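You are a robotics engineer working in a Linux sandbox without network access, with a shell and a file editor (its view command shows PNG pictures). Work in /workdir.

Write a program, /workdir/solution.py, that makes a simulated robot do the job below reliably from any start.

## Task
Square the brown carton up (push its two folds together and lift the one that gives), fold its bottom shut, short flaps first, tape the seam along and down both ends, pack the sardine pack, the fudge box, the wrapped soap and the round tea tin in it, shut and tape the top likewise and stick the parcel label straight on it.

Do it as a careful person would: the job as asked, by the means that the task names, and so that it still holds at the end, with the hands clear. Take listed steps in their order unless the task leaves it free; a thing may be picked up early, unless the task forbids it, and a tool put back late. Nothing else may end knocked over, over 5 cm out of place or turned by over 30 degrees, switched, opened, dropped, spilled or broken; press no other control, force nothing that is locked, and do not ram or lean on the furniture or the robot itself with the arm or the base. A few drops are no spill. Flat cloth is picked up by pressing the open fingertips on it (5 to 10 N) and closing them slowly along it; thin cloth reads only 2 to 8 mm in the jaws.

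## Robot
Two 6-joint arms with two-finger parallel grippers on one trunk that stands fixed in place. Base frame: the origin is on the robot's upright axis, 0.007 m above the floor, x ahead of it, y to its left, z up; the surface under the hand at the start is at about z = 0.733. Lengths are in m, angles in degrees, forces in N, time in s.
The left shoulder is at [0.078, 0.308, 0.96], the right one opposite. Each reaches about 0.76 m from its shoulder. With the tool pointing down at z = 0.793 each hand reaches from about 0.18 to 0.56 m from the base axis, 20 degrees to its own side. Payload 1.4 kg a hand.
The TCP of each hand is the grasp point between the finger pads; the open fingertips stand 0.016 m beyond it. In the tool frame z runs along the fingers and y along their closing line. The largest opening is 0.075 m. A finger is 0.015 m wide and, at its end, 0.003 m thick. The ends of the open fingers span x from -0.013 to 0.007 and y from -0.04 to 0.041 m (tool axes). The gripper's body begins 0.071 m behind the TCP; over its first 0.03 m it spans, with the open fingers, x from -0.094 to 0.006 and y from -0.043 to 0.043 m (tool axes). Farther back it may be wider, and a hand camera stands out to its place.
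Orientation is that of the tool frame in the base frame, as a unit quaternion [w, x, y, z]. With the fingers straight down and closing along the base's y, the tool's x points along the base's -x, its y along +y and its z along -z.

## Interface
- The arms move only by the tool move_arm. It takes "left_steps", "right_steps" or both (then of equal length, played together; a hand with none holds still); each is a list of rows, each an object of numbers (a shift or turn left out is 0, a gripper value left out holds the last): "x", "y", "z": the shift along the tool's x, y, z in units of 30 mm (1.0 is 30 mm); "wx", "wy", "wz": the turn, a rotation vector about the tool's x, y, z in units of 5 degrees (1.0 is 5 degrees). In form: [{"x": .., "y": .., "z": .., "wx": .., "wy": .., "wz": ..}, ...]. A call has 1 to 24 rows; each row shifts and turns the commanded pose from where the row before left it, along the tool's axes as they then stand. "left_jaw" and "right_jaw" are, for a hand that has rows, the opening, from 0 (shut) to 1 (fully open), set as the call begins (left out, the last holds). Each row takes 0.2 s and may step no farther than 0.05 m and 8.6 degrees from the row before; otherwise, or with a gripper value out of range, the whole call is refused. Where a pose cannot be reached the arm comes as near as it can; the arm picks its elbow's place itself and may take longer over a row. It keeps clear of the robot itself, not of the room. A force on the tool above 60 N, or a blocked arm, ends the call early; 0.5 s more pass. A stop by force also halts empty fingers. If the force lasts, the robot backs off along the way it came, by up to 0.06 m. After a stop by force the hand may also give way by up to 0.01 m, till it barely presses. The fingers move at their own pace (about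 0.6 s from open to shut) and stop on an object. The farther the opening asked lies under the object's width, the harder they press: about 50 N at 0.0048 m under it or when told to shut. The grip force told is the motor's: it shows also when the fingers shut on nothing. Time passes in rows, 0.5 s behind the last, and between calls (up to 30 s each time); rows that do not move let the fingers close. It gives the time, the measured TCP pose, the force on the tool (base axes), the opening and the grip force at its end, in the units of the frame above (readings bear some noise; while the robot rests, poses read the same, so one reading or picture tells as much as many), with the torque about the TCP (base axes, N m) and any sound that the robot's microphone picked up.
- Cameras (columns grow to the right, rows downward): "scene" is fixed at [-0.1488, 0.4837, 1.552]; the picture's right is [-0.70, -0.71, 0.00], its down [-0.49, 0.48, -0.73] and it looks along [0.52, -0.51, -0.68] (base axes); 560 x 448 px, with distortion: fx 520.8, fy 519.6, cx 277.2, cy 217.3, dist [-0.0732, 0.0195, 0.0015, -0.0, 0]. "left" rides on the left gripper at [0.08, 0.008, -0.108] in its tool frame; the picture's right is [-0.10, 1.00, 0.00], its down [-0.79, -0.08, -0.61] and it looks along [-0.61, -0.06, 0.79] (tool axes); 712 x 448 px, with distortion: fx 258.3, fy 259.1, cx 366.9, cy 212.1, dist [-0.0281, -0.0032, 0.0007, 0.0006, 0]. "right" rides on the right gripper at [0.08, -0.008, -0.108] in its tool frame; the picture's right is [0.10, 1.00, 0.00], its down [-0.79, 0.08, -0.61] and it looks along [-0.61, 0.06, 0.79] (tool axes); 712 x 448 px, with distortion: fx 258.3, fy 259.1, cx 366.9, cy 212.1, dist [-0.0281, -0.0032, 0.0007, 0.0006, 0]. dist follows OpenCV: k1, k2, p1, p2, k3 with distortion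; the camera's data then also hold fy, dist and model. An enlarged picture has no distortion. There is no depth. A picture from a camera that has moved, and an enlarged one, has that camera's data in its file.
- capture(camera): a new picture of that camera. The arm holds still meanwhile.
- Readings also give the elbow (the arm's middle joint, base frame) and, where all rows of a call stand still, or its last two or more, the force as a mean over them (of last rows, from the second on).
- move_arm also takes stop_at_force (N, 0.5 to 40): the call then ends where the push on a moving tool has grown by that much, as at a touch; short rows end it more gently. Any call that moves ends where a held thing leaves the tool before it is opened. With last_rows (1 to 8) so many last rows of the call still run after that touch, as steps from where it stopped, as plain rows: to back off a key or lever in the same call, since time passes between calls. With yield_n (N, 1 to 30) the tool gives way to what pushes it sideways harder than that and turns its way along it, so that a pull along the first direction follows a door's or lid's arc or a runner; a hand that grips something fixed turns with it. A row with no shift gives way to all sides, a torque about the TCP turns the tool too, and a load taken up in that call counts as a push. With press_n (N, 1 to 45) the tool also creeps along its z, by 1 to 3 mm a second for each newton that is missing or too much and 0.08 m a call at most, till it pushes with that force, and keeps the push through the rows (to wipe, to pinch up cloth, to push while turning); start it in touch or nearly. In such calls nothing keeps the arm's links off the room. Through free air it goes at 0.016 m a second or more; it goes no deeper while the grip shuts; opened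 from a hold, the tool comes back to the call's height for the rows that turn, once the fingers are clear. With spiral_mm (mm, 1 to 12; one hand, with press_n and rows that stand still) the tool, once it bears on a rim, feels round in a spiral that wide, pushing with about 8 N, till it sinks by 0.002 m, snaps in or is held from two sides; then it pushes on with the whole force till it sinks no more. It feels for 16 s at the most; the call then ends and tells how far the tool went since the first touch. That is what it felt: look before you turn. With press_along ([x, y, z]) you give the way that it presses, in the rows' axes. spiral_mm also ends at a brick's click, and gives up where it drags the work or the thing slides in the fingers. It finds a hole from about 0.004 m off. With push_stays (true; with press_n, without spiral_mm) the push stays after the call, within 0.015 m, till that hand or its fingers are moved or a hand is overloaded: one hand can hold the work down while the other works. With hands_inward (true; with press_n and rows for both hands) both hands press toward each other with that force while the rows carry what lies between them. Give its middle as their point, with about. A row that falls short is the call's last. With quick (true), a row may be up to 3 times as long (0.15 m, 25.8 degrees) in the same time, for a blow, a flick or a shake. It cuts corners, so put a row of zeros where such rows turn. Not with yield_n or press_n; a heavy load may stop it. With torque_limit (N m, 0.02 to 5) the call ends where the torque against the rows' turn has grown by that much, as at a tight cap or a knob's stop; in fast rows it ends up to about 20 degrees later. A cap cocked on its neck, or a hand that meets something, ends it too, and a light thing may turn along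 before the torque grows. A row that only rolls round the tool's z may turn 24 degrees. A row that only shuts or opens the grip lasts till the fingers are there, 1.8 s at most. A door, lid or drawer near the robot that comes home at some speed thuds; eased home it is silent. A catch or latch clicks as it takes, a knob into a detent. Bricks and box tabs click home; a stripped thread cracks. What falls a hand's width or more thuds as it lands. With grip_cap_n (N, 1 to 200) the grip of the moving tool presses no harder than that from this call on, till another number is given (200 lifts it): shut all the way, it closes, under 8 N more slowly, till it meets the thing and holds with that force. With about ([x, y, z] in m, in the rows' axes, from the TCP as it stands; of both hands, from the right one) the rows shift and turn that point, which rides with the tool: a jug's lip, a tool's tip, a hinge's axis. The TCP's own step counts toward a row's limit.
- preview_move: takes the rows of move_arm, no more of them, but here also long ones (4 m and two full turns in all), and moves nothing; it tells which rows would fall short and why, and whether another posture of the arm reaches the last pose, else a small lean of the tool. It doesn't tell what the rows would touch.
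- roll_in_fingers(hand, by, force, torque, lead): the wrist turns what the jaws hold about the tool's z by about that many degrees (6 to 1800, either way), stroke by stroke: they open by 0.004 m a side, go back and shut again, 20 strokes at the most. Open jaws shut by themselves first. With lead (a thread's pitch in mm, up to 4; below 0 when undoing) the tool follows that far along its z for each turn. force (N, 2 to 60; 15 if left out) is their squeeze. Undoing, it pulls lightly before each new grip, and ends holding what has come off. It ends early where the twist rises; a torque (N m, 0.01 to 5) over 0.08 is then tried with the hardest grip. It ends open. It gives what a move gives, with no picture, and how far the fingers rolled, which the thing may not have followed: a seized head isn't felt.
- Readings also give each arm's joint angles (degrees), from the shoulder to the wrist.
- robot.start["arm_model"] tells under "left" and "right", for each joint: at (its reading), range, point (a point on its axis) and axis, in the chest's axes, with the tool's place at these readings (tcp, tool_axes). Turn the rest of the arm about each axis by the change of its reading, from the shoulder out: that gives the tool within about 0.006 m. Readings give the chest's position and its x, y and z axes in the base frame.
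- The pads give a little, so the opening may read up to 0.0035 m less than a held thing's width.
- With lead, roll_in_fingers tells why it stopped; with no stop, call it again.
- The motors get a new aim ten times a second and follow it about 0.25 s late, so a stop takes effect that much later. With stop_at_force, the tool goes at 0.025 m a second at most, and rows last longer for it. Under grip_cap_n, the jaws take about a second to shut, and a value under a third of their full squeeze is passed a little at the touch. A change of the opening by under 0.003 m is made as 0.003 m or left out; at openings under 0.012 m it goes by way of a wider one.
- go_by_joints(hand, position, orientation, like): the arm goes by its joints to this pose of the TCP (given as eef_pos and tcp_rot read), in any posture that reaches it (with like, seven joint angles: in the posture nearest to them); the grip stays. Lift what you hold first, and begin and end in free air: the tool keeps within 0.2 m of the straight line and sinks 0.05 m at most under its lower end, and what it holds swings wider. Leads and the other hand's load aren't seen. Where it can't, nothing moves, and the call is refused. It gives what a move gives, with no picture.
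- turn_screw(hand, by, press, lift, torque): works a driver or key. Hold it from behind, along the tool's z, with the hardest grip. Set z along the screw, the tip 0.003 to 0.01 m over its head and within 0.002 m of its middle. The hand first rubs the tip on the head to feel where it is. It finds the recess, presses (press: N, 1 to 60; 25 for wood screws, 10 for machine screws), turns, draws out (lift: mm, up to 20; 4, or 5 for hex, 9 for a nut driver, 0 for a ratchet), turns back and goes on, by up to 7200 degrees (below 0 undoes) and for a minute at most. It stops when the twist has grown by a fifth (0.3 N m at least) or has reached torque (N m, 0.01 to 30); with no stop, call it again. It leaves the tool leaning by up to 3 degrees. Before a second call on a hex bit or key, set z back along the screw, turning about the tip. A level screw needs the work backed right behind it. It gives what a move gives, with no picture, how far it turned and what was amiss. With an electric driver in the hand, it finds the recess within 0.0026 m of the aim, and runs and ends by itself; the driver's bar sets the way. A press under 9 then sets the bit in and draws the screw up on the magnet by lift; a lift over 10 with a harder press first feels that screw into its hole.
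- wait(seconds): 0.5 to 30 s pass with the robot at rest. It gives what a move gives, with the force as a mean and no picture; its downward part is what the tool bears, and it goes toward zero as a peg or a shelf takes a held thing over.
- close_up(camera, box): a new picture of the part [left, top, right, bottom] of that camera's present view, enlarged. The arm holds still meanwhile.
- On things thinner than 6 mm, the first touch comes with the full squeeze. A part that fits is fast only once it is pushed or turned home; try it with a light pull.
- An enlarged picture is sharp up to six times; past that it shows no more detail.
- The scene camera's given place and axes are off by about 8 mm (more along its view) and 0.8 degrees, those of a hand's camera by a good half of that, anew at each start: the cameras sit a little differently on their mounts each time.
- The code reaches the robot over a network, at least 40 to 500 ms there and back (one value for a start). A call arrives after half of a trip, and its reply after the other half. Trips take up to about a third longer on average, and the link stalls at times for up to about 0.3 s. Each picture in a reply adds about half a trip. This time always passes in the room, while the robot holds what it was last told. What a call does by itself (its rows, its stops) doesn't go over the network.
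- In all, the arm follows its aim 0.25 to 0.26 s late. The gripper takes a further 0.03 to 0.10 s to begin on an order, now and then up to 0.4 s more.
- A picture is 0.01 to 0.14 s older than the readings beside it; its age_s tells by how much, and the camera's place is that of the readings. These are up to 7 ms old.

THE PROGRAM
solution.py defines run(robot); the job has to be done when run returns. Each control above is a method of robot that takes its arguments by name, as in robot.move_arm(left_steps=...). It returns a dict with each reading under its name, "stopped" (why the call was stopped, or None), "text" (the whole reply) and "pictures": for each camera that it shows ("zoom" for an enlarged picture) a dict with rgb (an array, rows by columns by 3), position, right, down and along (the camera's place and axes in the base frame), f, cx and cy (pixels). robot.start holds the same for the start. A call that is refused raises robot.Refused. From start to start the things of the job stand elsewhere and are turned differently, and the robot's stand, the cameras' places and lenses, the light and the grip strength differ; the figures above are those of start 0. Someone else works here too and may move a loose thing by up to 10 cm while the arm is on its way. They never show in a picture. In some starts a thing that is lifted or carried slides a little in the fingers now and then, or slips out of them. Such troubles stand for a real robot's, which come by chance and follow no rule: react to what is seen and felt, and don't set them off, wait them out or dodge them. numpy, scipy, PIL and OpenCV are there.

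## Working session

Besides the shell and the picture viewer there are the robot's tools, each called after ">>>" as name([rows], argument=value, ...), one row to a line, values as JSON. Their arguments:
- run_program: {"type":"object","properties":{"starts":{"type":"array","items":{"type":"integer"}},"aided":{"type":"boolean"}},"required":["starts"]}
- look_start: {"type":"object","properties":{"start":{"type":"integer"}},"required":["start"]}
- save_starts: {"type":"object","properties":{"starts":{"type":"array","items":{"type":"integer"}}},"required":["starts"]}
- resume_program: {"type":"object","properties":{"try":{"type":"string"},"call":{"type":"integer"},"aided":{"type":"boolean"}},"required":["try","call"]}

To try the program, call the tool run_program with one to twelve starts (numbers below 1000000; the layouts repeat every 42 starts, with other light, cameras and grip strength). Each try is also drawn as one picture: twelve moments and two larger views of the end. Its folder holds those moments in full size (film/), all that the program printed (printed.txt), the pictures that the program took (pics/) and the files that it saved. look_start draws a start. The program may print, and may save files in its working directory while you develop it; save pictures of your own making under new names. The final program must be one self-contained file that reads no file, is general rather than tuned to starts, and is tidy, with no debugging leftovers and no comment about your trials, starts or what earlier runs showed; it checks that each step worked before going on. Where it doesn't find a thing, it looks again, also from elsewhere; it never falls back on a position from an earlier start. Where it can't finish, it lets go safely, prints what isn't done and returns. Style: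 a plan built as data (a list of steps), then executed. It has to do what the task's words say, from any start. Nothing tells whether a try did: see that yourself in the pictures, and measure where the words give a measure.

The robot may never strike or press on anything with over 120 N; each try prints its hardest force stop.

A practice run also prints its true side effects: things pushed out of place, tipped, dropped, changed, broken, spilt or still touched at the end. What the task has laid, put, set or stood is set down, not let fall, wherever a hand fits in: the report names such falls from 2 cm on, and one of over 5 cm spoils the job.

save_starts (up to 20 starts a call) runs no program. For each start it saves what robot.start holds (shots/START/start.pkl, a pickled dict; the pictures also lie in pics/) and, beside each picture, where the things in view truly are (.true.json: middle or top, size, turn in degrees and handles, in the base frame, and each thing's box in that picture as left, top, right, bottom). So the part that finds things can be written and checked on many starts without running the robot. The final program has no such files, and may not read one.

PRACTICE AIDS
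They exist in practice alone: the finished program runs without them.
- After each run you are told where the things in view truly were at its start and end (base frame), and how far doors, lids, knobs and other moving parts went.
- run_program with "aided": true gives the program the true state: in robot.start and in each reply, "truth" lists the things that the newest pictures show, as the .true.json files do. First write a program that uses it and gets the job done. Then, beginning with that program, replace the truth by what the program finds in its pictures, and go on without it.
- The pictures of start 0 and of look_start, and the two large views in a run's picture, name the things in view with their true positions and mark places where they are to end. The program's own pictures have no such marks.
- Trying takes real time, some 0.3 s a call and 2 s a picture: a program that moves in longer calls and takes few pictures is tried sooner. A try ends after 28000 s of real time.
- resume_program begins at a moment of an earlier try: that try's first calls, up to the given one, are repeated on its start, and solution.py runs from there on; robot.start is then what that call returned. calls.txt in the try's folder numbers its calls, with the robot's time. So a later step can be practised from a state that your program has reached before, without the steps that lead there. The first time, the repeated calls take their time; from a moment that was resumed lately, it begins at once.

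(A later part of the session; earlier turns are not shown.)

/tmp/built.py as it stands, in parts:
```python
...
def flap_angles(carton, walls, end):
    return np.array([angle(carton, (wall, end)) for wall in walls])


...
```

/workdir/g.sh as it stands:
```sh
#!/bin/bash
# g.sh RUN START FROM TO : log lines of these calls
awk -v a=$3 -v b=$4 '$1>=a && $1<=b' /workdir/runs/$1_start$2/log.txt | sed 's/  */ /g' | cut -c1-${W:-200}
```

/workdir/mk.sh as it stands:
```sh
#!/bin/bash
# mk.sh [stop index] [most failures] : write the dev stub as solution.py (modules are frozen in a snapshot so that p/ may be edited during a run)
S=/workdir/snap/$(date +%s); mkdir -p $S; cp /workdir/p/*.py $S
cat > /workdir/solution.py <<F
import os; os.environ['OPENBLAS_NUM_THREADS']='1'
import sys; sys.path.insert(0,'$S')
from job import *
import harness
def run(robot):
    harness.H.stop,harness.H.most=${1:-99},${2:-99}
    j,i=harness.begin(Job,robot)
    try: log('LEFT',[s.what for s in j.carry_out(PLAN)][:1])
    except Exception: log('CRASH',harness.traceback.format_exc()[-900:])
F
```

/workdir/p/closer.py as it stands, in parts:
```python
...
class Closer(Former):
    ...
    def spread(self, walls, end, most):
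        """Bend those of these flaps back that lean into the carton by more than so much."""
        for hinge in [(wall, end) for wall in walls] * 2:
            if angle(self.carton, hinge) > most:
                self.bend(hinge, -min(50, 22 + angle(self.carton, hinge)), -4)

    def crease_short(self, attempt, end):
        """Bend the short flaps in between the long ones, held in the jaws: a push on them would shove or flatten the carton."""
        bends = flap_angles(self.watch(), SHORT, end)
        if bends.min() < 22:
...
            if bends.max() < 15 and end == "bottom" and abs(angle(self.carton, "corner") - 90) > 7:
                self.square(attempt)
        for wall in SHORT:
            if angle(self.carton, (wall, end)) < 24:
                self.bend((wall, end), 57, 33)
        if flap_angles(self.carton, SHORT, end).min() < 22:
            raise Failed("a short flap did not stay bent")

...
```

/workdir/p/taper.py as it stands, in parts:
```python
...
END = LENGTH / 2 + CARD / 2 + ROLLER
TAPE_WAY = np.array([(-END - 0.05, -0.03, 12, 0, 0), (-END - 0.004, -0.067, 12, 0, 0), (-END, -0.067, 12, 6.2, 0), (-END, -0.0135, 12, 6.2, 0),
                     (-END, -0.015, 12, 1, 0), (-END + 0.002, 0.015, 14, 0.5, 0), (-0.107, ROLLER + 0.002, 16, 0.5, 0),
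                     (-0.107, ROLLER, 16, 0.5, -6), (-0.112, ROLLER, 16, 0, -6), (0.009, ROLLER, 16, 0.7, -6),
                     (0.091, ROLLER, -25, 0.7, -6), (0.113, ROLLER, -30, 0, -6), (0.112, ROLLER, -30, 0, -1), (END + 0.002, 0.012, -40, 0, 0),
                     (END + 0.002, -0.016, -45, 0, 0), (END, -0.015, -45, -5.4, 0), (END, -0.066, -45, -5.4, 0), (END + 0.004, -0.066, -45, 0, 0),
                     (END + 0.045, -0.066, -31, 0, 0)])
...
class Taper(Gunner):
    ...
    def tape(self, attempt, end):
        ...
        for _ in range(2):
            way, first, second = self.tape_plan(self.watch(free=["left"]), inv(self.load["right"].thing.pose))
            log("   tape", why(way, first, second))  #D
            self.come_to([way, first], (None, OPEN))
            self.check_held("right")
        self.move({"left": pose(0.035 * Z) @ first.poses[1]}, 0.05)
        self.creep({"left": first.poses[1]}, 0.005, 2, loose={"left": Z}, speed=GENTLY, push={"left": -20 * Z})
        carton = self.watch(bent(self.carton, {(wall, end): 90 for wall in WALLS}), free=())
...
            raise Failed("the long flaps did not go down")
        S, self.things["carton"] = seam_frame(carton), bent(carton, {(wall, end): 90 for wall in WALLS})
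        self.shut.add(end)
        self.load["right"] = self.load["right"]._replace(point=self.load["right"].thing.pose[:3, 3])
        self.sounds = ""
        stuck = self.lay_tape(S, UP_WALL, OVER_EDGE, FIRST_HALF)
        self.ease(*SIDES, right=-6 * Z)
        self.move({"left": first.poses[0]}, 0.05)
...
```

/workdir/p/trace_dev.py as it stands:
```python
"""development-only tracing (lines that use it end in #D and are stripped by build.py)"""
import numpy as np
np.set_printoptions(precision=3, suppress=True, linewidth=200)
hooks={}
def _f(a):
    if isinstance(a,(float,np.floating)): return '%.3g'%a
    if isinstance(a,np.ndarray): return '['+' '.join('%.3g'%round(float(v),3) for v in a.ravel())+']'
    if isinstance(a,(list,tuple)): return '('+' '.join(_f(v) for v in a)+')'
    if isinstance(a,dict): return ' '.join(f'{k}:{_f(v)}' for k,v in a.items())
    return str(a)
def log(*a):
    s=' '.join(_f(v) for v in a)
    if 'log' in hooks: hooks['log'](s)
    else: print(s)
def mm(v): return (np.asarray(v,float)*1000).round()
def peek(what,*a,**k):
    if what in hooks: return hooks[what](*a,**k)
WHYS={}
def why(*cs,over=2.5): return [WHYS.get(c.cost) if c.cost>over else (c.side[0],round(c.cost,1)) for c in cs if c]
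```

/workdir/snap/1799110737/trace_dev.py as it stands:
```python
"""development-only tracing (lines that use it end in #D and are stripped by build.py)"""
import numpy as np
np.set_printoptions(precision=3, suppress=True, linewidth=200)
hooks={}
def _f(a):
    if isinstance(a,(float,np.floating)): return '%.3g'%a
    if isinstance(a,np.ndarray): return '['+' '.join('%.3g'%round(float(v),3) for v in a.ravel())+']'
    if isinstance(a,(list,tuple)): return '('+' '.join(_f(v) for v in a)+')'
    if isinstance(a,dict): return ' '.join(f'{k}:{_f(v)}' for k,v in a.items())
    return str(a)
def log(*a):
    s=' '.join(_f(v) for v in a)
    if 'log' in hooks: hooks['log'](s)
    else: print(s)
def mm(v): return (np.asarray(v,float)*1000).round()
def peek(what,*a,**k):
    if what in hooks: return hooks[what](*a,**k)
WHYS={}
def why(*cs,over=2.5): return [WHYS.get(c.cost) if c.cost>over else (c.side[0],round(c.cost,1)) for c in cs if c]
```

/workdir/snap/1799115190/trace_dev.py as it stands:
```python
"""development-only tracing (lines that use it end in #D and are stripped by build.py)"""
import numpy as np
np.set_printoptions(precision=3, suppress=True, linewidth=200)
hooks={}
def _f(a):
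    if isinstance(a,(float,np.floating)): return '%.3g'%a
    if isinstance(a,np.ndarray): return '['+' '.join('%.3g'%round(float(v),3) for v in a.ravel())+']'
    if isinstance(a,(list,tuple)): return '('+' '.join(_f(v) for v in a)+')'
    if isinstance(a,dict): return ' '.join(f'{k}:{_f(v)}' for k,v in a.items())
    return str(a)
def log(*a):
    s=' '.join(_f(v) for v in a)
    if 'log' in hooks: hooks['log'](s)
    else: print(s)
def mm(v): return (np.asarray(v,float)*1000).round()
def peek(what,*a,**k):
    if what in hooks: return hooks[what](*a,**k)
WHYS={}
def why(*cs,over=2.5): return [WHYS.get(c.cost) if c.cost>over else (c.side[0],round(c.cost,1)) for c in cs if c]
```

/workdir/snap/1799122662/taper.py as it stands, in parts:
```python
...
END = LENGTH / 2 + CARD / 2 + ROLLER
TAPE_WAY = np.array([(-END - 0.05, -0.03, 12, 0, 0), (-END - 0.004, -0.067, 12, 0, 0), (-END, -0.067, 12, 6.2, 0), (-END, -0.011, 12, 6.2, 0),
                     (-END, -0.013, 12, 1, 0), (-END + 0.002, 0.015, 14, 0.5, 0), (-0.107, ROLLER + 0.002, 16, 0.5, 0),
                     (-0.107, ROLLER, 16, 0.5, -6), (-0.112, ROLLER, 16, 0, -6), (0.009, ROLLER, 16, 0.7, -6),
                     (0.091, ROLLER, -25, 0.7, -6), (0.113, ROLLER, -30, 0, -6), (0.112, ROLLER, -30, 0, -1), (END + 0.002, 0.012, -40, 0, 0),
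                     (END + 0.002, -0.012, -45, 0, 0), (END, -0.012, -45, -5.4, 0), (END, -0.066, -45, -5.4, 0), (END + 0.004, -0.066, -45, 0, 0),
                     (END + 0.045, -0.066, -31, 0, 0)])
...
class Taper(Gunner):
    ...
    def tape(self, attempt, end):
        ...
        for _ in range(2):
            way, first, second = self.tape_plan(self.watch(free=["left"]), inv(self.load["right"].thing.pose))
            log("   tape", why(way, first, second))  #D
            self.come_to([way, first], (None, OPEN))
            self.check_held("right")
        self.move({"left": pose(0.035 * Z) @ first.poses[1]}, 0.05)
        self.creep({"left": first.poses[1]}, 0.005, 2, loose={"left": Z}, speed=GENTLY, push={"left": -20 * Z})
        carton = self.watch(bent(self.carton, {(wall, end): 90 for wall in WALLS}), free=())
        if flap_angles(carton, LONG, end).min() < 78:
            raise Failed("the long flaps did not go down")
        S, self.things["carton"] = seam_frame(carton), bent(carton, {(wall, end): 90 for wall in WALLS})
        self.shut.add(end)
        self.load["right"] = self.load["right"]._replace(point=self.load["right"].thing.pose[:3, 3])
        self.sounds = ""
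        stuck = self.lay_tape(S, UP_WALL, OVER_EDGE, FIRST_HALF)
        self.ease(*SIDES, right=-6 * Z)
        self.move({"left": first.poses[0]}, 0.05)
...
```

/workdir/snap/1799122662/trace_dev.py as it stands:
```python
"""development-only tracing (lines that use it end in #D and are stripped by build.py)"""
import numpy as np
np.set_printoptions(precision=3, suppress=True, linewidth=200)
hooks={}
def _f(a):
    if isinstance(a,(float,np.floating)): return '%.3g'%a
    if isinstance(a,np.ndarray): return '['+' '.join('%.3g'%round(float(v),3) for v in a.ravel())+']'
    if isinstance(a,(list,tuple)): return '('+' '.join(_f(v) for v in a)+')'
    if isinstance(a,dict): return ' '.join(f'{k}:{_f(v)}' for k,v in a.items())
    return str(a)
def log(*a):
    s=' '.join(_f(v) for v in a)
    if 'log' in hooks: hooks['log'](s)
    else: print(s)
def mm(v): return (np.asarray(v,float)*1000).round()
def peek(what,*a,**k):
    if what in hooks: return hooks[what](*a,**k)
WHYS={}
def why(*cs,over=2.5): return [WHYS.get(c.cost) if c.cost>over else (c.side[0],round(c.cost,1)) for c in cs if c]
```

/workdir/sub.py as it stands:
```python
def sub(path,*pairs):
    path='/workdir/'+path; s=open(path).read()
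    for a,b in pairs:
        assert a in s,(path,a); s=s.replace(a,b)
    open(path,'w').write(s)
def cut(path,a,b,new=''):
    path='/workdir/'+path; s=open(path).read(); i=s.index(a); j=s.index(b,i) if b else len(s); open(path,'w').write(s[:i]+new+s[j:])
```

```bash
cd /workdir; cat > e1.py <<'E'
from sub import *
sub('p/taper.py',
('(-END, -0.011, 12, 6.2, 0),\n                     (-END, -0.013, 12, 1, 0)','(-END, -0.0135, 12, 6.2, 0),\n                     (-END, -0.015, 12, 1, 0)'),
('(END + 0.002, -0.012, -45, 0, 0), (END, -0.012, -45, -5.4, 0)','(END + 0.002, -0.016, -45, 0, 0), (END, -0.015, -45, -5.4, 0)'),
('if flap_angles(carton, LONG, end).min() < 78:','if flap_angles(carton, LONG, end).min() < 78 - 3 * attempt:'))
sub('p/closer.py',('self.spread(LONG, end, 4 if attempt else 7)','self.spread(LONG, end, 5 if attempt else 8)'))
E
PYTHONPATH=. python3 e1.py; W=200 ./g.sh 129 44 1100 1300 | grep -v "   push \|seen sardine\|seen fudge\|seen wrapped\|seen tea" | head -50; grep -E "^(111[5-9]) " runs/129_start44/read.txt
```

```text
1104 held tea tin 0.847 11 [-7 1 -2] [-0 1 -0] (ERR [-0 2 -3])
1107 seen carton 0.76/0.76 379 [369 -197 48] yaw 117 roll 1 pitch 1 c 87 top [0 0 -1 -1] bot [90 90 90 90] ERR [-1 0 -3] -0 [-1 -0 -0 -1 -1 0 -0 0 -0]
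1107 put tea tin ((right 5.37 margin 3 lack [0 0.3 1] q [11 12 -0 79 53 -115])) [379 -120 810]
1111 down 178 [1 -1 -0] [0 -3 3]
1112 down 146 [-0 -2 0] [-0 -3 4]
1113 down 113 [-1 -1 2] [0 -3 4]
1114 down 81 [-1 -1 1] [0 -3 3]
1115 down 48 [1 -1 1] [-0 -3 4]
1116 down 16 [-1 -1 2] [-0 -4 4]
1117 call move_arm None (the right forearm leant on something, up to 7 N)
1117 down 0 [-15 -2 -7] [-2 -3 1]
1118 call move_arm None (the right forearm leant on something, up to 7 N)
1119 call move_arm None (the right forearm leant on something, up to 6 N)
1122 STEP 17 pack | sim 1955 wall 3208 cpu 251
1128 seen carton 0.75/0.75 453 [377 -185 48] yaw 112 roll 0 pitch 1 c 88 top [1 0 -2 -1] bot [90 90 90 90] ERR [-2 1 -2] 0.1 [-0 0 0 -2 -1 0 -0 0 -0]
1128 shift 1.06 0 0.705 ((l 0.1) (r 0.3)) [383 -222] 116 0
1136 seen carton 0.78/0.78 251 [377 -188 51] yaw 112 roll 0 pitch 0 c 87 top [-0 -2 -2 -0] bot [90 91 90 91] ERR [-1 -1 0] -0.3 [-1 -1 -2 -2 -0 0 0 0 0]
1141 ([377 -185 48] (([-3 7 -8] [4 -8 1]) ([3 -2 2] [-5 9 1]))) TRUE [377 -183 51] yaw 112 roll 0 pitch 0 c 88 top [1 0 -0 0] bot [90 90 90 90]
1145 ([380 -204 48] (([-2 6 -7] [7 -16 -7]) ([-5 4 2] [-7 10 3]))) TRUE [384 -204 51] yaw 115 roll 0 pitch 0 c 88 top [1 0 -0 0] bot [90 90 90 90]
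1149 ([383 -222 48] (([-4 6 -7] [6 -13 -5]) ([-4 4 2] [-11 13 3]))) TRUE [390 -224 51] yaw 116 roll 0 pitch 0 c 88 top [1 0 -0 0] bot [90 90 90 90]
1156 seen carton 0.82/0.82 434 [389 -223 49] yaw 116 roll 0 pitch 0 c 87 top [2 1 -2 -3] bot [90 90 90 90] ERR [-1 1 -2] -0.1 [-0 1 1 -2 -3 0 -0 0 0]
1156 STEP 18 set_handy | sim 2007 wall 3270 cpu 259
1162 seen carton 0.82/0.82 434 [389 -223 50] yaw 116 roll 0 pitch 0 c 87 top [2 1 -2 -3] bot [90 90 90 90] ERR [-1 0 -1] -0.1 [-0 1 1 -2 -3 0 -0 0 0]
1162 crease ((right 5.12 margin 25 lack [0 0 0 0.1 1.1 0 0] q [33 -5 20 55 0 5]))
1169 seen carton 0.79/0.79 472 [389 -223 49] yaw 116 roll -1 pitch 0 c 87 top [2 2 -2 -1] bot [90 90 90 90] ERR [-0 1 -2] -0.1 [-0 1 1 -2 -1 0 -0 0 0]
1175 ([-3 -0 -3] [-0 -2 -0]) TRUE [390 -224 51] yaw 116 roll 0 pitch 0 c 88 top [56 0 -0 0] bot [90 90 90 90]
1182 seen carton 0.79/0.79 489 [388 -223 49] yaw 117 roll -1 pitch 1 c 87 top [31 4 -1 -1] bot [90 90 90 90] ERR [0 -1 -2] -0.3 [-1 1 3 -1 -1 0 -0 0 0]
1182 crease ((right 3.09 margin 7 lack [0 0 0 0 0.7 0 0] q [-6 27 -17 81 2 -36]))
1188 seen carton 0.77/0.77 583 [387 -222 49] yaw 117 roll -1 pitch 1 c 87 top [30 3 -1 -1] bot [90 90 90 90] ERR [0 0 -2] -0.4 [-1 0 3 -0 -1 0 -0 0 0]
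1194 ([-3 -3 -1] [2 -2 -3]) TRUE [388 -221 51] yaw 117 roll 0 pitch 0 c 88 top [30 0 56 0] bot [90 90 90 90]
1201 seen carton 0.81/0.81 506 [386 -223 49] yaw 118 roll -1 pitch 1 c 87 top [32 4 32 -1] bot [90 90 90 90] ERR [0 -1 -2] -0.3 [-0 1 4 2 -1 0 -0 0 0]
1201 STEP 19 crease_short | sim 2083 wall 3362 cpu 272
1207 seen carton 0.81/0.81 506 [386 -223 49] yaw 118 roll -1 pitch 1 c 88 top [32 4 32 -1] bot [90 90 90 90] ERR [0 -2 -2] -0.3 [-0 1 4 1 -1 0 -0 0 0]
1207 short ((l 0.2) (r 0.4))
1214 seen carton 0.84/0.84 455 [386 -222 50] yaw 118 roll 0 pitch 0 c 88 top [31 1 30 -0] bot [90 90 90 90] ERR [-0 -0 -0] 0 [-0 1 0 -0 -0 0 -0 0 0]
1218 push 1 3.5 (([-2 4 3] [1 -1 -2]) ([1 -3 -0] [-2 1 -1]))
1219 push 2 2.73 (([1 1 0] [1 -2 -4]) ([-0 -0 -2] [-1 1 -1]))
1220 (53 53) TRUE [386 -221 51] yaw 118 roll 0 pitch 0 c 88 top [54 0 48 0] bot [90 90 90 90]
1221 push 3 2.86 (([1 1 1] [1 -1 -4]) ([-1 1 -5] [-0 2 -3]))
1222 push 4 3.2 (([1 0 1] [1 -1 -5]) ([0 0 -2] [-0 1 -3]))
1223 (74 74) TRUE [386 -221 51] yaw 118 roll 0 pitch 0 c 88 top [78 0 72 0] bot [90 90 90 90]
1224 push 5 3.39 (([2 -1 3] [-0 0 -4]) ([0 0 -3] [0 0 -3]))
1225 push 6 3.34 (([3 -2 2] [0 -0 -5]) ([-0 1 -3] [0 0 -3]))
1226 (95 95) TRUE [386 -221 51] yaw 118 roll 0 pitch 0 c 88 top [99 0 96 0] bot [90 90 90 90]
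1227 push 7 3.42 (([2 -2 -7] [1 -1 -8]) ([-1 2 -2] [0 -1 -2]))
1229 push 8 4.17 (([2 -0 -15] [2 -2 -14]) ([-2 1 1] [1 -2 -2]))
1232 push 8 5.37 (([2 -0 -14] [2 -2 -15]) ([1 1 5] [1 -2 -2]))
1235 push 8 6.18 (([2 -1 -14] [2 -2 -16]) ([0 2 5] [1 -2 -3]))
1236 strain left:(100 14) right:(22 4) 1
1237 strain left:(101 14) right:(22 4) 1
1115 l [215 238 1045] q [23 -51 125 73 76 -87] F [1 -1 3] w 61.8 0 r [382 -128 859] q [11 21 117 39 37 -113] F [0 0 1] w 48.6 9
1116 l [215 238 1045] q [23 -51 125 73 76 -87] F [1 -1 2] w 61.8 0 r [384 -128 826] q [11 26 119 32 38 -113] F [0 0 3] w 48.6 8
1117 l [215 238 1045] q [23 -51 125 73 76 -87] F [1 0 3] w 61.8 0 r [397 -127 819] q [11 27 120 27 38 -113] F [-3 0 9] w 48.6 8
1118 l [215 238 1045] q [23 -51 125 73 76 -87] F [0 0 3] w 61.8 0 r [399 -124 819] q [11 26 121 25 38 -112] F [1 -1 1] w 48.6 9
1119 l [215 238 1045] q [23 -51 125 73 76 -87] F [0 -1 3] w 61.8 0 r [398 -125 820] q [11 26 120 26 38 -113] F [-6 1 0] w 59.6 0
```

```bash
cd /workdir; for d in runs/12[5-8]_*; do rm -rf $d/pics $d/shot*.pkl $d/o*.jpg $d/film; done; for s in 110 42 46 48 49 50 55 61; do d=runs/129_start$s; rm -rf $d/pics $d/shot*.pkl $d/o*.jpg; done; find runs | wc -l; cd t; OPENBLAS_NUM_THREADS=1 timeout 560 python3 smoke.py 2>&1 | tail -40 | cut -c1-160; cd ..; ./mk.sh 99 8
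```

```text
8263
clear_fold ok; lay_handy ok; open_up: the left hand lacks reach or room; square ok; crease_short ok; set_handy ok; fold_short ok; fold_long ok; set_for_taping o
 pack CRASH ['pack:94', 'look_inside:27'] 'NoneType' object is not subscriptable
; take_label: the jaws shut on something thicker than the label; 
 lay_label CRASH ['lay_label:91', 'label_way:16'] 'NoneType' object has no attribute 'pose'
; 
 press_label CRASH ['press_label:124', 'refit:103', 'fit:165'] object of type 'NoneType' has no len()
; the jaws missed the tape gun; the jaws missed the tape gun; the jaws missed the tape gun; haul ok
```

>>> run_program(starts=[85,87,51,52,53,54,56,58,59,70,72,151], aided=true)

```text
start 85: the program ran to its end; ended at 1797 s after 1436 calls; force stops 0; side effects: none; picture: runs/130_start85/film.png
truly, at the start (base frame, m): brown carton middle [0.404, -0.28, 0.744], turned -116.0 degrees; sardine pack middle [0.44, 0.077, 0.756], turned -23.0 degrees; brown carton inside top [0.364, -0.26, 0.83], turned -116.0 degrees; fudge box middle [0.346, 0.187, 0.761], turned 84.0 degrees; wrapped soap middle [0.427, -0.027, 0.756], turned -56.0 degrees; round tea tin middle [0.299, -0.038, 0.761], turned 50.0 degrees; parcel label middle [0.562, 0.005, 0.817], turned -112.0 degrees; brown carton left wall middle [0.42, -0.248, 0.751], turned to 2.0 degrees (shut 90.0, open 0.0); brown carton front bottom flap middle [0.32, -0.238, 0.744], turned to 0.0 degrees (shut 90.0, open 0.0); brown carton left bottom flap middle [0.339, -0.208, 0.751], turned to 0.0 degrees (shut 90.0, open 0.0); brown carton back wall middle [0.329, -0.432, 0.754], turned to 178.0 degrees (shut 90.0, open 0.0); brown carton back bottom flap middle [0.245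, -0.391, 0.754], turned to 0.0 degrees (shut 90.0, open 0.0); brown carton front top flap middle [0.488, -0.321, 0.744], turned to 0.0 degrees (shut 90.0, open 0.0); brown carton left top flap middle [0.5, -0.288, 0.751], turned to 0.0 degrees (shut 90.0, open 0.0); brown carton back top flap middle [0.413, -0.474, 0.754], turned to 0.0 degrees (shut 90.0, open 0.0); blue tape gun middle [0.295, -0.664, 0.771], turned 5.0 degrees
truly, at the end (base frame, m): brown carton middle [0.48, -0.149, 0.794], turned -52.0 degrees; parcel label middle [0.413, -0.21, 0.847], turned -142.0 degrees; brown carton back top flap middle [0.377, -0.229, 0.845], turned to 90.2 degrees (shut 90.0, open 0.0); brown carton back wall middle [0.343, -0.256, 0.794], turned to 90.1 degrees (shut 90.0, open 0.0); brown carton right top flap middle [0.46, -0.265, 0.841], turned to 90.0 degrees (shut 90.0, open 0.0); brown carton left top flap middle [0.363, -0.14, 0.841], turned to 90.0 degrees (shut 90.0, open 0.0); brown carton left wall middle [0.337, -0.106, 0.794], turned to 89.9 degrees (shut 90.0, open 0.0); brown carton right wall middle [0.486, -0.299, 0.794], turned to 89.9 degrees (shut 90.0, open 0.0); brown carton front top flap middle [0.446, -0.176, 0.845], turned to 90.2 degrees (shut 90.0, open 0.0); blue tape gun middle [0.282, -0.649, 0.771], turned 12.0 degrees; label feeder middle [0.586, -0.005, 0.779], turned -112.0 degrees
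truly, parts that move: brown carton left wall turns from 90 (shut) to 0 (open) degrees: 2 at the start, 2 to 135 on the way, 89.9 at the end; brown carton front bottom flap turns from 90 (shut) to 0 (open) degrees: 0 at the start, -4.6 to 90.3 on the way, 90 at the end; brown carton left bottom flap turns from 90 (shut) to 0 (open) degrees: 0 at the start, -1.5 to 136.2 on the way, 89.7 at the end; brown carton back wall turns from 90 (shut) to 0 (open) degrees: 178 at the start, 45 to 178 on the way, 90.1 at the end; brown carton back bottom flap turns from 90 (shut) to 0 (open) degrees: 0 at the start, -15.9 to 90.3 on the way, 90 at the end; brown carton front top flap turns from 90 (shut) to 0 (open) degrees: 0 at the start, -1.9 to 90.3 on the way, 90.2 at the end; brown carton left top flap turns from 90 (shut) to 0 (open) degrees: 0 at the start, -1.3 to 117.5 on the way, 90 at the end; brown carton back top flap turns from 90 (shut) to 0 (open) degrees: 0 at the start, -0.7 to 90.3 on the way, 90.2 at the end
Could not pack the sardine pack: stopped in row 7 (right hand): the held thing left the tool; the commanded pose is now the measured one.
Could not pack the sardine pack: stopped in row 9 (right hand): the held thing left the tool; the commanded pose is now the measured one.

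start 87: the program ran to its end; ended at 1870 s after 1409 calls; force stops 0; side effects: none; picture: runs/130_start87/film.png
truly, at the start (base frame, m): brown carton middle [0.308, -0.283, 0.743], turned -82.0 degrees; sardine pack middle [0.36, 0.131, 0.754], turned 136.0 degrees; brown carton inside top [0.264, -0.289, 0.83], turned -82.0 degrees; fudge box middle [0.373, -0.08, 0.759], turned -121.0 degrees; wrapped soap middle [0.287, -0.016, 0.755], turned 72.0 degrees; round tea tin middle [0.508, 0.089, 0.76], turned -80.0 degrees; parcel label middle [0.537, -0.078, 0.816], turned -112.0 degrees; brown carton back wall middle [0.331, -0.451, 0.753], turned to 178.0 degrees (shut 90.0, open 0.0); brown carton back bottom flap middle [0.238, -0.464, 0.753], turned to 0.0 degrees (shut 90.0, open 0.0); brown carton right wall middle [0.336, -0.486, 0.746], turned to 2.0 degrees (shut 90.0, open 0.0); brown carton front bottom flap middle [0.215, -0.295, 0.743], turned to 0.0 degrees (shut 90.0, open 0.0); brown carton left wall middle [0.303, -0.248, 0.75], turned to 2.0 degrees (shut 90.0, open 0.0); brown carton right bottom flap middle [0.247, -0.498, 0.746], turned to -0.0 degrees (shut 90.0, open 0.0); brown carton back top flap middle [0.424, -0.438, 0.753], turned to 0.0 degrees (shut 90.0, open 0.0); brown carton left bottom flap middle [0.214, -0.26, 0.75], turned to 0.0 degrees (shut 90.0, open 0.0); brown carton front top flap middle [0.401, -0.27, 0.743], turned to 0.0 degrees (shut 90.0, open 0.0)
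truly, at the end (base frame, m): brown carton middle [0.45, -0.154, 0.793], turned -51.0 degrees; parcel label middle [0.386, -0.21, 0.846], turned -141.0 degrees; brown carton back top flap middle [0.352, -0.24, 0.844], turned to 90.1 degrees (shut 90.0, open 0.0); brown carton back wall middle [0.318, -0.267, 0.793], turned to 92.2 degrees (shut 90.0, open 0.0); brown carton right top flap middle [0.432, -0.273, 0.84], turned to 89.9 degrees (shut 90.0, open 0.0); brown carton left top flap middle [0.336, -0.148, 0.84], turned to 89.9 degrees (shut 90.0, open 0.0); brown carton front top flap middle [0.416, -0.181, 0.844], turned to 90.2 degrees (shut 90.0, open 0.0); brown carton right wall middle [0.46, -0.306, 0.793], turned to 87.8 degrees (shut 90.0, open 0.0); brown carton left wall middle [0.308, -0.115, 0.793], turned to 87.8 degrees (shut 90.0, open 0.0); brown carton back bottom flap middle [0.352, -0.24, 0.743], turned to 90.0 degrees (shut 90.0, open 0.0); label feeder middle [0.561, -0.087, 0.779], turned -112.0 degrees
truly, parts that move: brown carton back wall turns from 90 (shut) to 0 (open) degrees: 178 at the start, 45 to 178 on the way, 92.2 at the end; brown carton back bottom flap turns from 90 (shut) to 0 (open) degrees: 0 at the start, -8.5 to 90.3 on the way, 90 at the end; brown carton right wall turns from 90 (shut) to 0 (open) degrees: 2 at the start, 2 to 135 on the way, 87.8 at the end; brown carton front bottom flap turns from 90 (shut) to 0 (open) degrees: 0 at the start, -5.7 to 90.3 on the way, 90 at the end; brown carton left wall turns from 90 (shut) to 0 (open) degrees: 2 at the start, 2 to 135 on the way, 87.8 at the end; brown carton right bottom flap turns from 90 (shut) to 0 (open) degrees: -0 at the start, -1.6 to 131.7 on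 the way, 89.7 at the end; brown carton back top flap turns from 90 (shut) to 0 (open) degrees: 0 at the start, -13.5 to 90.3 on the way, 90.1 at the end; brown carton left bottom flap turns from 90 (shut) to 0 (open) degrees: 0 at the start, 0 to 142.5 on the way, 89.7 at the end

start 51: the program ran to its end; ended at 1883 s after 1433 calls; force stops 0; side effects: none; picture: runs/130_start51/film.png
truly, at the start (base frame, m): brown carton middle [0.442, -0.023, 0.742], turned -98.0 degrees; sardine pack middle [0.343, 0.222, 0.754], turned -174.0 degrees; brown carton inside top [0.398, -0.016, 0.829], turned -98.0 degrees; fudge box middle [0.32, 0.341, 0.76], turned 26.0 degrees; wrapped soap middle [0.438, 0.256, 0.755], turned -89.0 degrees; round tea tin middle [0.519, 0.308, 0.76], turned -158.0 degrees; parcel label middle [0.58, 0.167, 0.815], turned -56.0 degrees; brown carton front bottom flap middle [0.349, -0.01, 0.742], turned to 0.0 degrees (shut 90.0, open 0.0); brown carton left bottom flap middle [0.358, 0.025, 0.749], turned to 0.0 degrees (shut 90.0, open 0.0); brown carton back bottom flap middle [0.325, -0.178, 0.752], turned to 0.0 degrees (shut 90.0, open 0.0); brown carton left wall middle [0.447, 0.012, 0.749], turned to 2.0 degrees (shut 90.0, open 0.0); brown carton right bottom flap middle [0.324, -0.213, 0.745], turned to -0.0 degrees (shut 90.0, open 0.0); brown carton back wall middle [0.418, -0.191, 0.752], turned to 178.0 degrees (shut 90.0, open 0.0); brown carton right wall middle [0.413, -0.226, 0.745], turned to 2.0 degrees (shut 90.0, open 0.0); brown carton left top flap middle [0.536, 0.0, 0.749], turned to 0.0 degrees (shut 90.0, open 0.0); brown carton front top flap middle [0.535, -0.036, 0.742],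 turned to 0.0 degrees (shut 90.0, open 0.0)
truly, at the end (base frame, m): brown carton middle [0.48, -0.15, 0.793], turned -53.0 degrees; parcel label middle [0.412, -0.198, 0.845], turned -144.0 degrees; brown carton back top flap middle [0.376, -0.229, 0.843], turned to 90.2 degrees (shut 90.0, open 0.0); brown carton back wall middle [0.342, -0.255, 0.793], turned to 90.1 degrees (shut 90.0, open 0.0); brown carton right top flap middle [0.458, -0.265, 0.839], turned to 89.9 degrees (shut 90.0, open 0.0); brown carton left top flap middle [0.363, -0.14, 0.839], turned to 89.9 degrees (shut 90.0, open 0.0); brown carton left wall middle [0.337, -0.106, 0.793], turned to 89.9 degrees (shut 90.0, open 0.0); brown carton right wall middle [0.485, -0.299, 0.793], turned to 89.9 degrees (shut 90.0, open 0.0); brown carton front top flap middle [0.445, -0.176, 0.843], turned to 90.2 degrees (shut 90.0, open 0.0); label feeder middle [0.601, 0.181, 0.778], turned -56.0 degrees; blue tape gun middle [0.532, -0.524, 0.769], turned 37.0 degrees; carton leaflet middle [0.726, -0.145, 0.873], turned -90.0 degrees
truly, parts that move: brown carton front bottom flap turns from 90 (shut) to 0 (open) degrees: 0 at the start, -3.6 to 90.3 on the way, 90 at the end; brown carton left bottom flap turns from 90 (shut) to 0 (open) degrees: 0 at the start, -1.4 to 136.1 on the way, 89.7 at the end; brown carton back bottom flap turns from 90 (shut) to 0 (open) degrees: 0 at the start, -16.6 to 90.3 on the way, 90 at the end; brown carton left wall turns from 90 (shut) to 0 (open) degrees: 2 at the start, 2 to 135 on the way, 89.9 at the end; brown carton right bottom flap turns from 90 (shut) to 0 (open) degrees: -0 at the start, -0.2 to 131.8 on the way, 89.7 at the end; brown carton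 back wall turns from 90 (shut) to 0 (open) degrees: 178 at the start, 45 to 178 on the way, 90.1 at the end; brown carton right wall turns from 90 (shut) to 0 (open) degrees: 2 at the start, 2 to 135 on the way, 89.9 at the end; brown carton left top flap turns from 90 (shut) to 0 (open) degrees: 0 at the start, 0 to 123.7 on the way, 89.9 at the end

start 52: the program ran to its end; ended at 2519 s after 1577 calls; force stops 0; side effects: none; picture: runs/130_start52/film.png
truly, at the start (base frame, m): brown carton middle [0.467, -0.163, 0.742], turned -55.0 degrees; sardine pack middle [0.395, 0.126, 0.755], turned 79.0 degrees; brown carton inside top [0.43, -0.188, 0.829], turned -55.0 degrees; fudge box middle [0.271, 0.103, 0.758], turned 62.0 degrees; wrapped soap middle [0.321, 0.257, 0.755], turned 180.0 degrees; round tea tin middle [0.405, 0.012, 0.761], turned 96.0 degrees; parcel label middle [0.517, 0.122, 0.816], turned -54.0 degrees; brown carton left bottom flap middle [0.373, -0.186, 0.749], turned to 0.0 degrees (shut 90.0, open 0.0); brown carton front bottom flap middle [0.39, -0.217, 0.742], turned to 0.0 degrees (shut 90.0, open 0.0); brown carton left wall middle [0.447, -0.134, 0.749], turned to 2.0 degrees (shut 90.0, open 0.0); brown carton left top flap middle [0.52, -0.082, 0.749], turned to 0.0 degrees (shut 90.0, open 0.0); brown carton back bottom flap middle [0.488, -0.356, 0.752], turned to 0.0 degrees (shut 90.0, open 0.0); brown carton front top flap middle [0.544, -0.109, 0.742], turned to 0.0 degrees (shut 90.0, open 0.0); brown carton back wall middle [0.565, -0.302, 0.752], turned to 178.0 degrees (shut 90.0, open 0.0); label feeder middle [0.538, 0.138, 0.778], turned -54.0 degrees; brown carton right bottom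 flap middle [0.511, -0.382, 0.745], turned to -0.0 degrees (shut 90.0, open 0.0)
truly, at the end (base frame, m): brown carton middle [0.488, -0.141, 0.793], turned -52.0 degrees; parcel label middle [0.421, -0.198, 0.845], turned -141.0 degrees; brown carton back top flap middle [0.389, -0.227, 0.843], turned to 90.2 degrees (shut 90.0, open 0.0); brown carton back wall middle [0.355, -0.253, 0.793], turned to 92.2 degrees (shut 90.0, open 0.0); brown carton right top flap middle [0.469, -0.26, 0.84], turned to 89.9 degrees (shut 90.0, open 0.0); brown carton left top flap middle [0.374, -0.134, 0.84], turned to 89.9 degrees (shut 90.0, open 0.0); brown carton left wall middle [0.346, -0.102, 0.793], turned to 87.8 degrees (shut 90.0, open 0.0); brown carton right wall middle [0.496, -0.293, 0.793], turned to 87.8 degrees (shut 90.0, open 0.0); brown carton back bottom flap middle [0.389, -0.227, 0.742], turned to 90.0 degrees (shut 90.0, open 0.0); brown carton front top flap middle [0.454, -0.168, 0.843], turned to 90.2 degrees (shut 90.0, open 0.0); label feeder middle [0.538, 0.138, 0.778], turned -54.0 degrees; blue tape gun middle [0.556, -0.578, 0.769], turned 2.0 degrees
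truly, parts that move: brown carton left bottom flap turns from 90 (shut) to 0 (open) degrees: 0 at the start, -2.8 to 135.7 on the way, 89.7 at the end; brown carton front bottom flap turns from 90 (shut) to 0 (open) degrees: 0 at the start, -0.6 to 90.3 on the way, 90 at the end; brown carton left wall turns from 90 (shut) to 0 (open) degrees: 2 at the start, 2 to 135 on the way, 87.8 at the end; brown carton left top flap turns from 90 (shut) to 0 (open) degrees: 0 at the start, 0 to 125.1 on the way, 89.9 at the end; brown carton back bottom flap turns from 90 (shut) to 0 (open) degrees: 0 at the start, -19.7 to 90.3 on the way, 90 at the end; brown carton front top flap turns from 90 (shut) to 0 (open) degrees: 0 at the start, -1.8 to 90.3 on the way, 90.2 at the end; brown carton back wall turns from 90 (shut) to 0 (open) degrees: 178 at the start, 45 to 178 on the way, 92.2 at the end; brown carton right bottom flap turns from 90 (shut) to 0 (open) degrees: -0 at the start, -0.1 to 134.3 on the way, 89.7 at the end
Could not square the carton: the carton did not stay square.

start 53: the program ran to its end; ended at 1830 s after 1418 calls; force stops 0; side effects: none; picture: runs/130_start53/film.png
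truly, at the start (base frame, m): brown carton middle [0.499, -0.098, 0.734], turned -84.0 degrees; sardine pack middle [0.382, 0.255, 0.746], turned -39.0 degrees; brown carton inside top [0.455, -0.103, 0.82], turned -84.0 degrees; fudge box middle [0.406, 0.13, 0.75], turned -41.0 degrees; wrapped soap middle [0.509, 0.232, 0.745], turned 94.0 degrees; round tea tin middle [0.312, 0.078, 0.751], turned 33.0 degrees; parcel label middle [0.598, 0.173, 0.807], turned -84.0 degrees; brown carton left bottom flap middle [0.406, -0.072, 0.741], turned to 0.0 degrees (shut 90.0, open 0.0); brown carton front bottom flap middle [0.406, -0.108, 0.734], turned to 0.0 degrees (shut 90.0, open 0.0); label feeder middle [0.624, 0.175, 0.769], turned -84.0 degrees; brown carton left wall middle [0.496, -0.063, 0.741], turned to 2.0 degrees (shut 90.0, open 0.0); brown carton back bottom flap middle [0.423, -0.277, 0.744], turned to 0.0 degrees (shut 90.0, open 0.0); brown carton right bottom flap middle [0.43, -0.311, 0.737], turned to -0.0 degrees (shut 90.0, open 0.0); brown carton back wall middle [0.516, -0.267, 0.744], turned to 178.0 degrees (shut 90.0, open 0.0); brown carton left top flap middle [0.585, -0.054, 0.741], turned to 0.0 degrees (shut 90.0, open 0.0); brown carton front top flap middle [0.592, -0.089, 0.734], turned to 0.0 degrees (shut 90.0, open 0.0)
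truly, at the end (base frame, m): brown carton middle [0.516, -0.133, 0.784], turned -50.0 degrees; parcel label middle [0.449, -0.186, 0.837], turned -140.0 degrees; brown carton back top flap middle [0.417, -0.217, 0.835], turned to 90.2 degrees (shut 90.0, open 0.0); brown carton back wall middle [0.384, -0.245, 0.784], turned to 90.0 degrees (shut 90.0, open 0.0); brown carton right top flap middle [0.501, -0.249, 0.831], turned to 90.0 degrees (shut 90.0, open 0.0); brown carton left top flap middle [0.399, -0.129, 0.831], turned to 90.0 degrees (shut 90.0, open 0.0); brown carton left wall middle [0.371, -0.097, 0.784], turned to 90.0 degrees (shut 90.0, open 0.0); brown carton right wall middle [0.529, -0.282, 0.784], turned to 90.0 degrees (shut 90.0, open 0.0); brown carton front top flap middle [0.483, -0.161, 0.835], turned to 90.2 degrees (shut 90.0, open 0.0); label feeder middle [0.624, 0.175, 0.769], turned -84.0 degrees; blue tape gun middle [0.552, -0.553, 0.761], turned 29.0 degrees
truly, parts that move: brown carton left bottom flap turns from 90 (shut) to 0 (open) degrees: 0 at the start, -2.8 to 137.2 on the way, 89.7 at the end; brown carton front bottom flap turns from 90 (shut) to 0 (open) degrees: 0 at the start, -8.7 to 90.3 on the way, 90 at the end; brown carton left wall turns from 90 (shut) to 0 (open) degrees: 2 at the start, 2 to 135 on the way, 90 at the end; brown carton back bottom flap turns from 90 (shut) to 0 (open) degrees: 0 at the start, -18.7 to 90.3 on the way, 90 at the end; brown carton right bottom flap turns from 90 (shut) to 0 (open) degrees: -0 at the start, -1 to 133.7 on the way, 89.7 at the end; brown carton back wall turns from 90 (shut) to 0 (open) degrees: 178 at the start, 45 to 178 on the way, 90 at the end; brown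 carton left top flap turns from 90 (shut) to 0 (open) degrees: 0 at the start, -0.3 to 125.5 on the way, 90 at the end; brown carton front top flap turns from 90 (shut) to 0 (open) degrees: 0 at the start, -2.1 to 90.3 on the way, 90.2 at the end

start 54: the program ran to its end; ended at 1766 s after 1330 calls; force stops 0; side effects: none; picture: runs/130_start54/film.png
truly, at the start (base frame, m): brown carton middle [0.45, -0.292, 0.74], turned -93.0 degrees; sardine pack middle [0.309, 0.103, 0.751], turned 137.0 degrees; brown carton inside top [0.406, -0.29, 0.826], turned -93.0 degrees; fudge box middle [0.313, -0.04, 0.757], turned -48.0 degrees; wrapped soap middle [0.425, 0.195, 0.753], turned 130.0 degrees; round tea tin middle [0.413, 0.091, 0.757], turned -66.0 degrees; parcel label middle [0.573, 0.008, 0.813], turned -104.0 degrees; brown carton left bottom flap middle [0.362, -0.253, 0.747], turned to 0.0 degrees (shut 90.0, open 0.0); brown carton front bottom flap middle [0.357, -0.288, 0.74], turned to 0.0 degrees (shut 90.0, open 0.0); brown carton left wall middle [0.452, -0.257, 0.747], turned to 2.0 degrees (shut 90.0, open 0.0); brown carton back bottom flap middle [0.348, -0.457, 0.749], turned to 0.0 degrees (shut 90.0, open 0.0); brown carton left top flap middle [0.542, -0.262, 0.747], turned to 0.0 degrees (shut 90.0, open 0.0); brown carton back wall middle [0.442, -0.462, 0.749], turned to 178.0 degrees (shut 90.0, open 0.0); brown carton front top flap middle [0.544, -0.297, 0.74], turned to 0.0 degrees (shut 90.0, open 0.0); brown carton back top flap middle [0.535, -0.467, 0.749], turned to 0.0 degrees (shut 90.0, open 0.0); label feeder middle [0.598, 0.002, 0.775], turned -104.0 degrees
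truly, at the end (base frame, m): brown carton middle [0.484, -0.143, 0.79], turned -55.0 degrees; parcel label middle [0.414, -0.194, 0.843], turned -146.0 degrees; brown carton back top flap middle [0.377, -0.217, 0.841], turned to 90.2 degrees (shut 90.0, open 0.0); brown carton back wall middle [0.341, -0.242, 0.79], turned to 90.1 degrees (shut 90.0, open 0.0); brown carton right top flap middle [0.457, -0.257, 0.837], turned to 89.9 degrees (shut 90.0, open 0.0); brown carton right wall middle [0.482, -0.293, 0.79], turned to 89.9 degrees (shut 90.0, open 0.0); brown carton left top flap middle [0.368, -0.128, 0.837], turned to 89.9 degrees (shut 90.0, open 0.0); brown carton left wall middle [0.343, -0.092, 0.79], turned to 89.9 degrees (shut 90.0, open 0.0); brown carton front top flap middle [0.448, -0.168, 0.841], turned to 90.2 degrees (shut 90.0, open 0.0); label feeder middle [0.598, 0.002, 0.775], turned -104.0 degrees; blue tape gun middle [0.446, -0.684, 0.767], turned 20.0 degrees
truly, parts that move: brown carton left bottom flap turns from 90 (shut) to 0 (open) degrees: 0 at the start, -1.1 to 138.3 on the way, 89.7 at the end; brown carton front bottom flap turns from 90 (shut) to 0 (open) degrees: 0 at the start, -7.3 to 90.3 on the way, 90 at the end; brown carton left wall turns from 90 (shut) to 0 (open) degrees: 2 at the start, 2 to 135 on the way, 89.9 at the end; brown carton back bottom flap turns from 90 (shut) to 0 (open) degrees: 0 at the start, -8.1 to 90.3 on the way, 90 at the end; brown carton left top flap turns from 90 (shut) to 0 (open) degrees: 0 at the start, -1.1 to 115.2 on the way, 89.9 at the end; brown carton back wall turns from 90 (shut) to 0 (open) degrees: 178 at the start, 45 to 178 on the way, 90.1 at the end; brown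 carton front top flap turns from 90 (shut) to 0 (open) degrees: 0 at the start, -0.2 to 90.3 on the way, 90.2 at the end; brown carton back top flap turns from 90 (shut) to 0 (open) degrees: 0 at the start, -0.2 to 90.3 on the way, 90.2 at the end

start 56: the program ran to its end; ended at 556 s after 423 calls; force stops 0; side effects: none; picture: runs/130_start56/film.png
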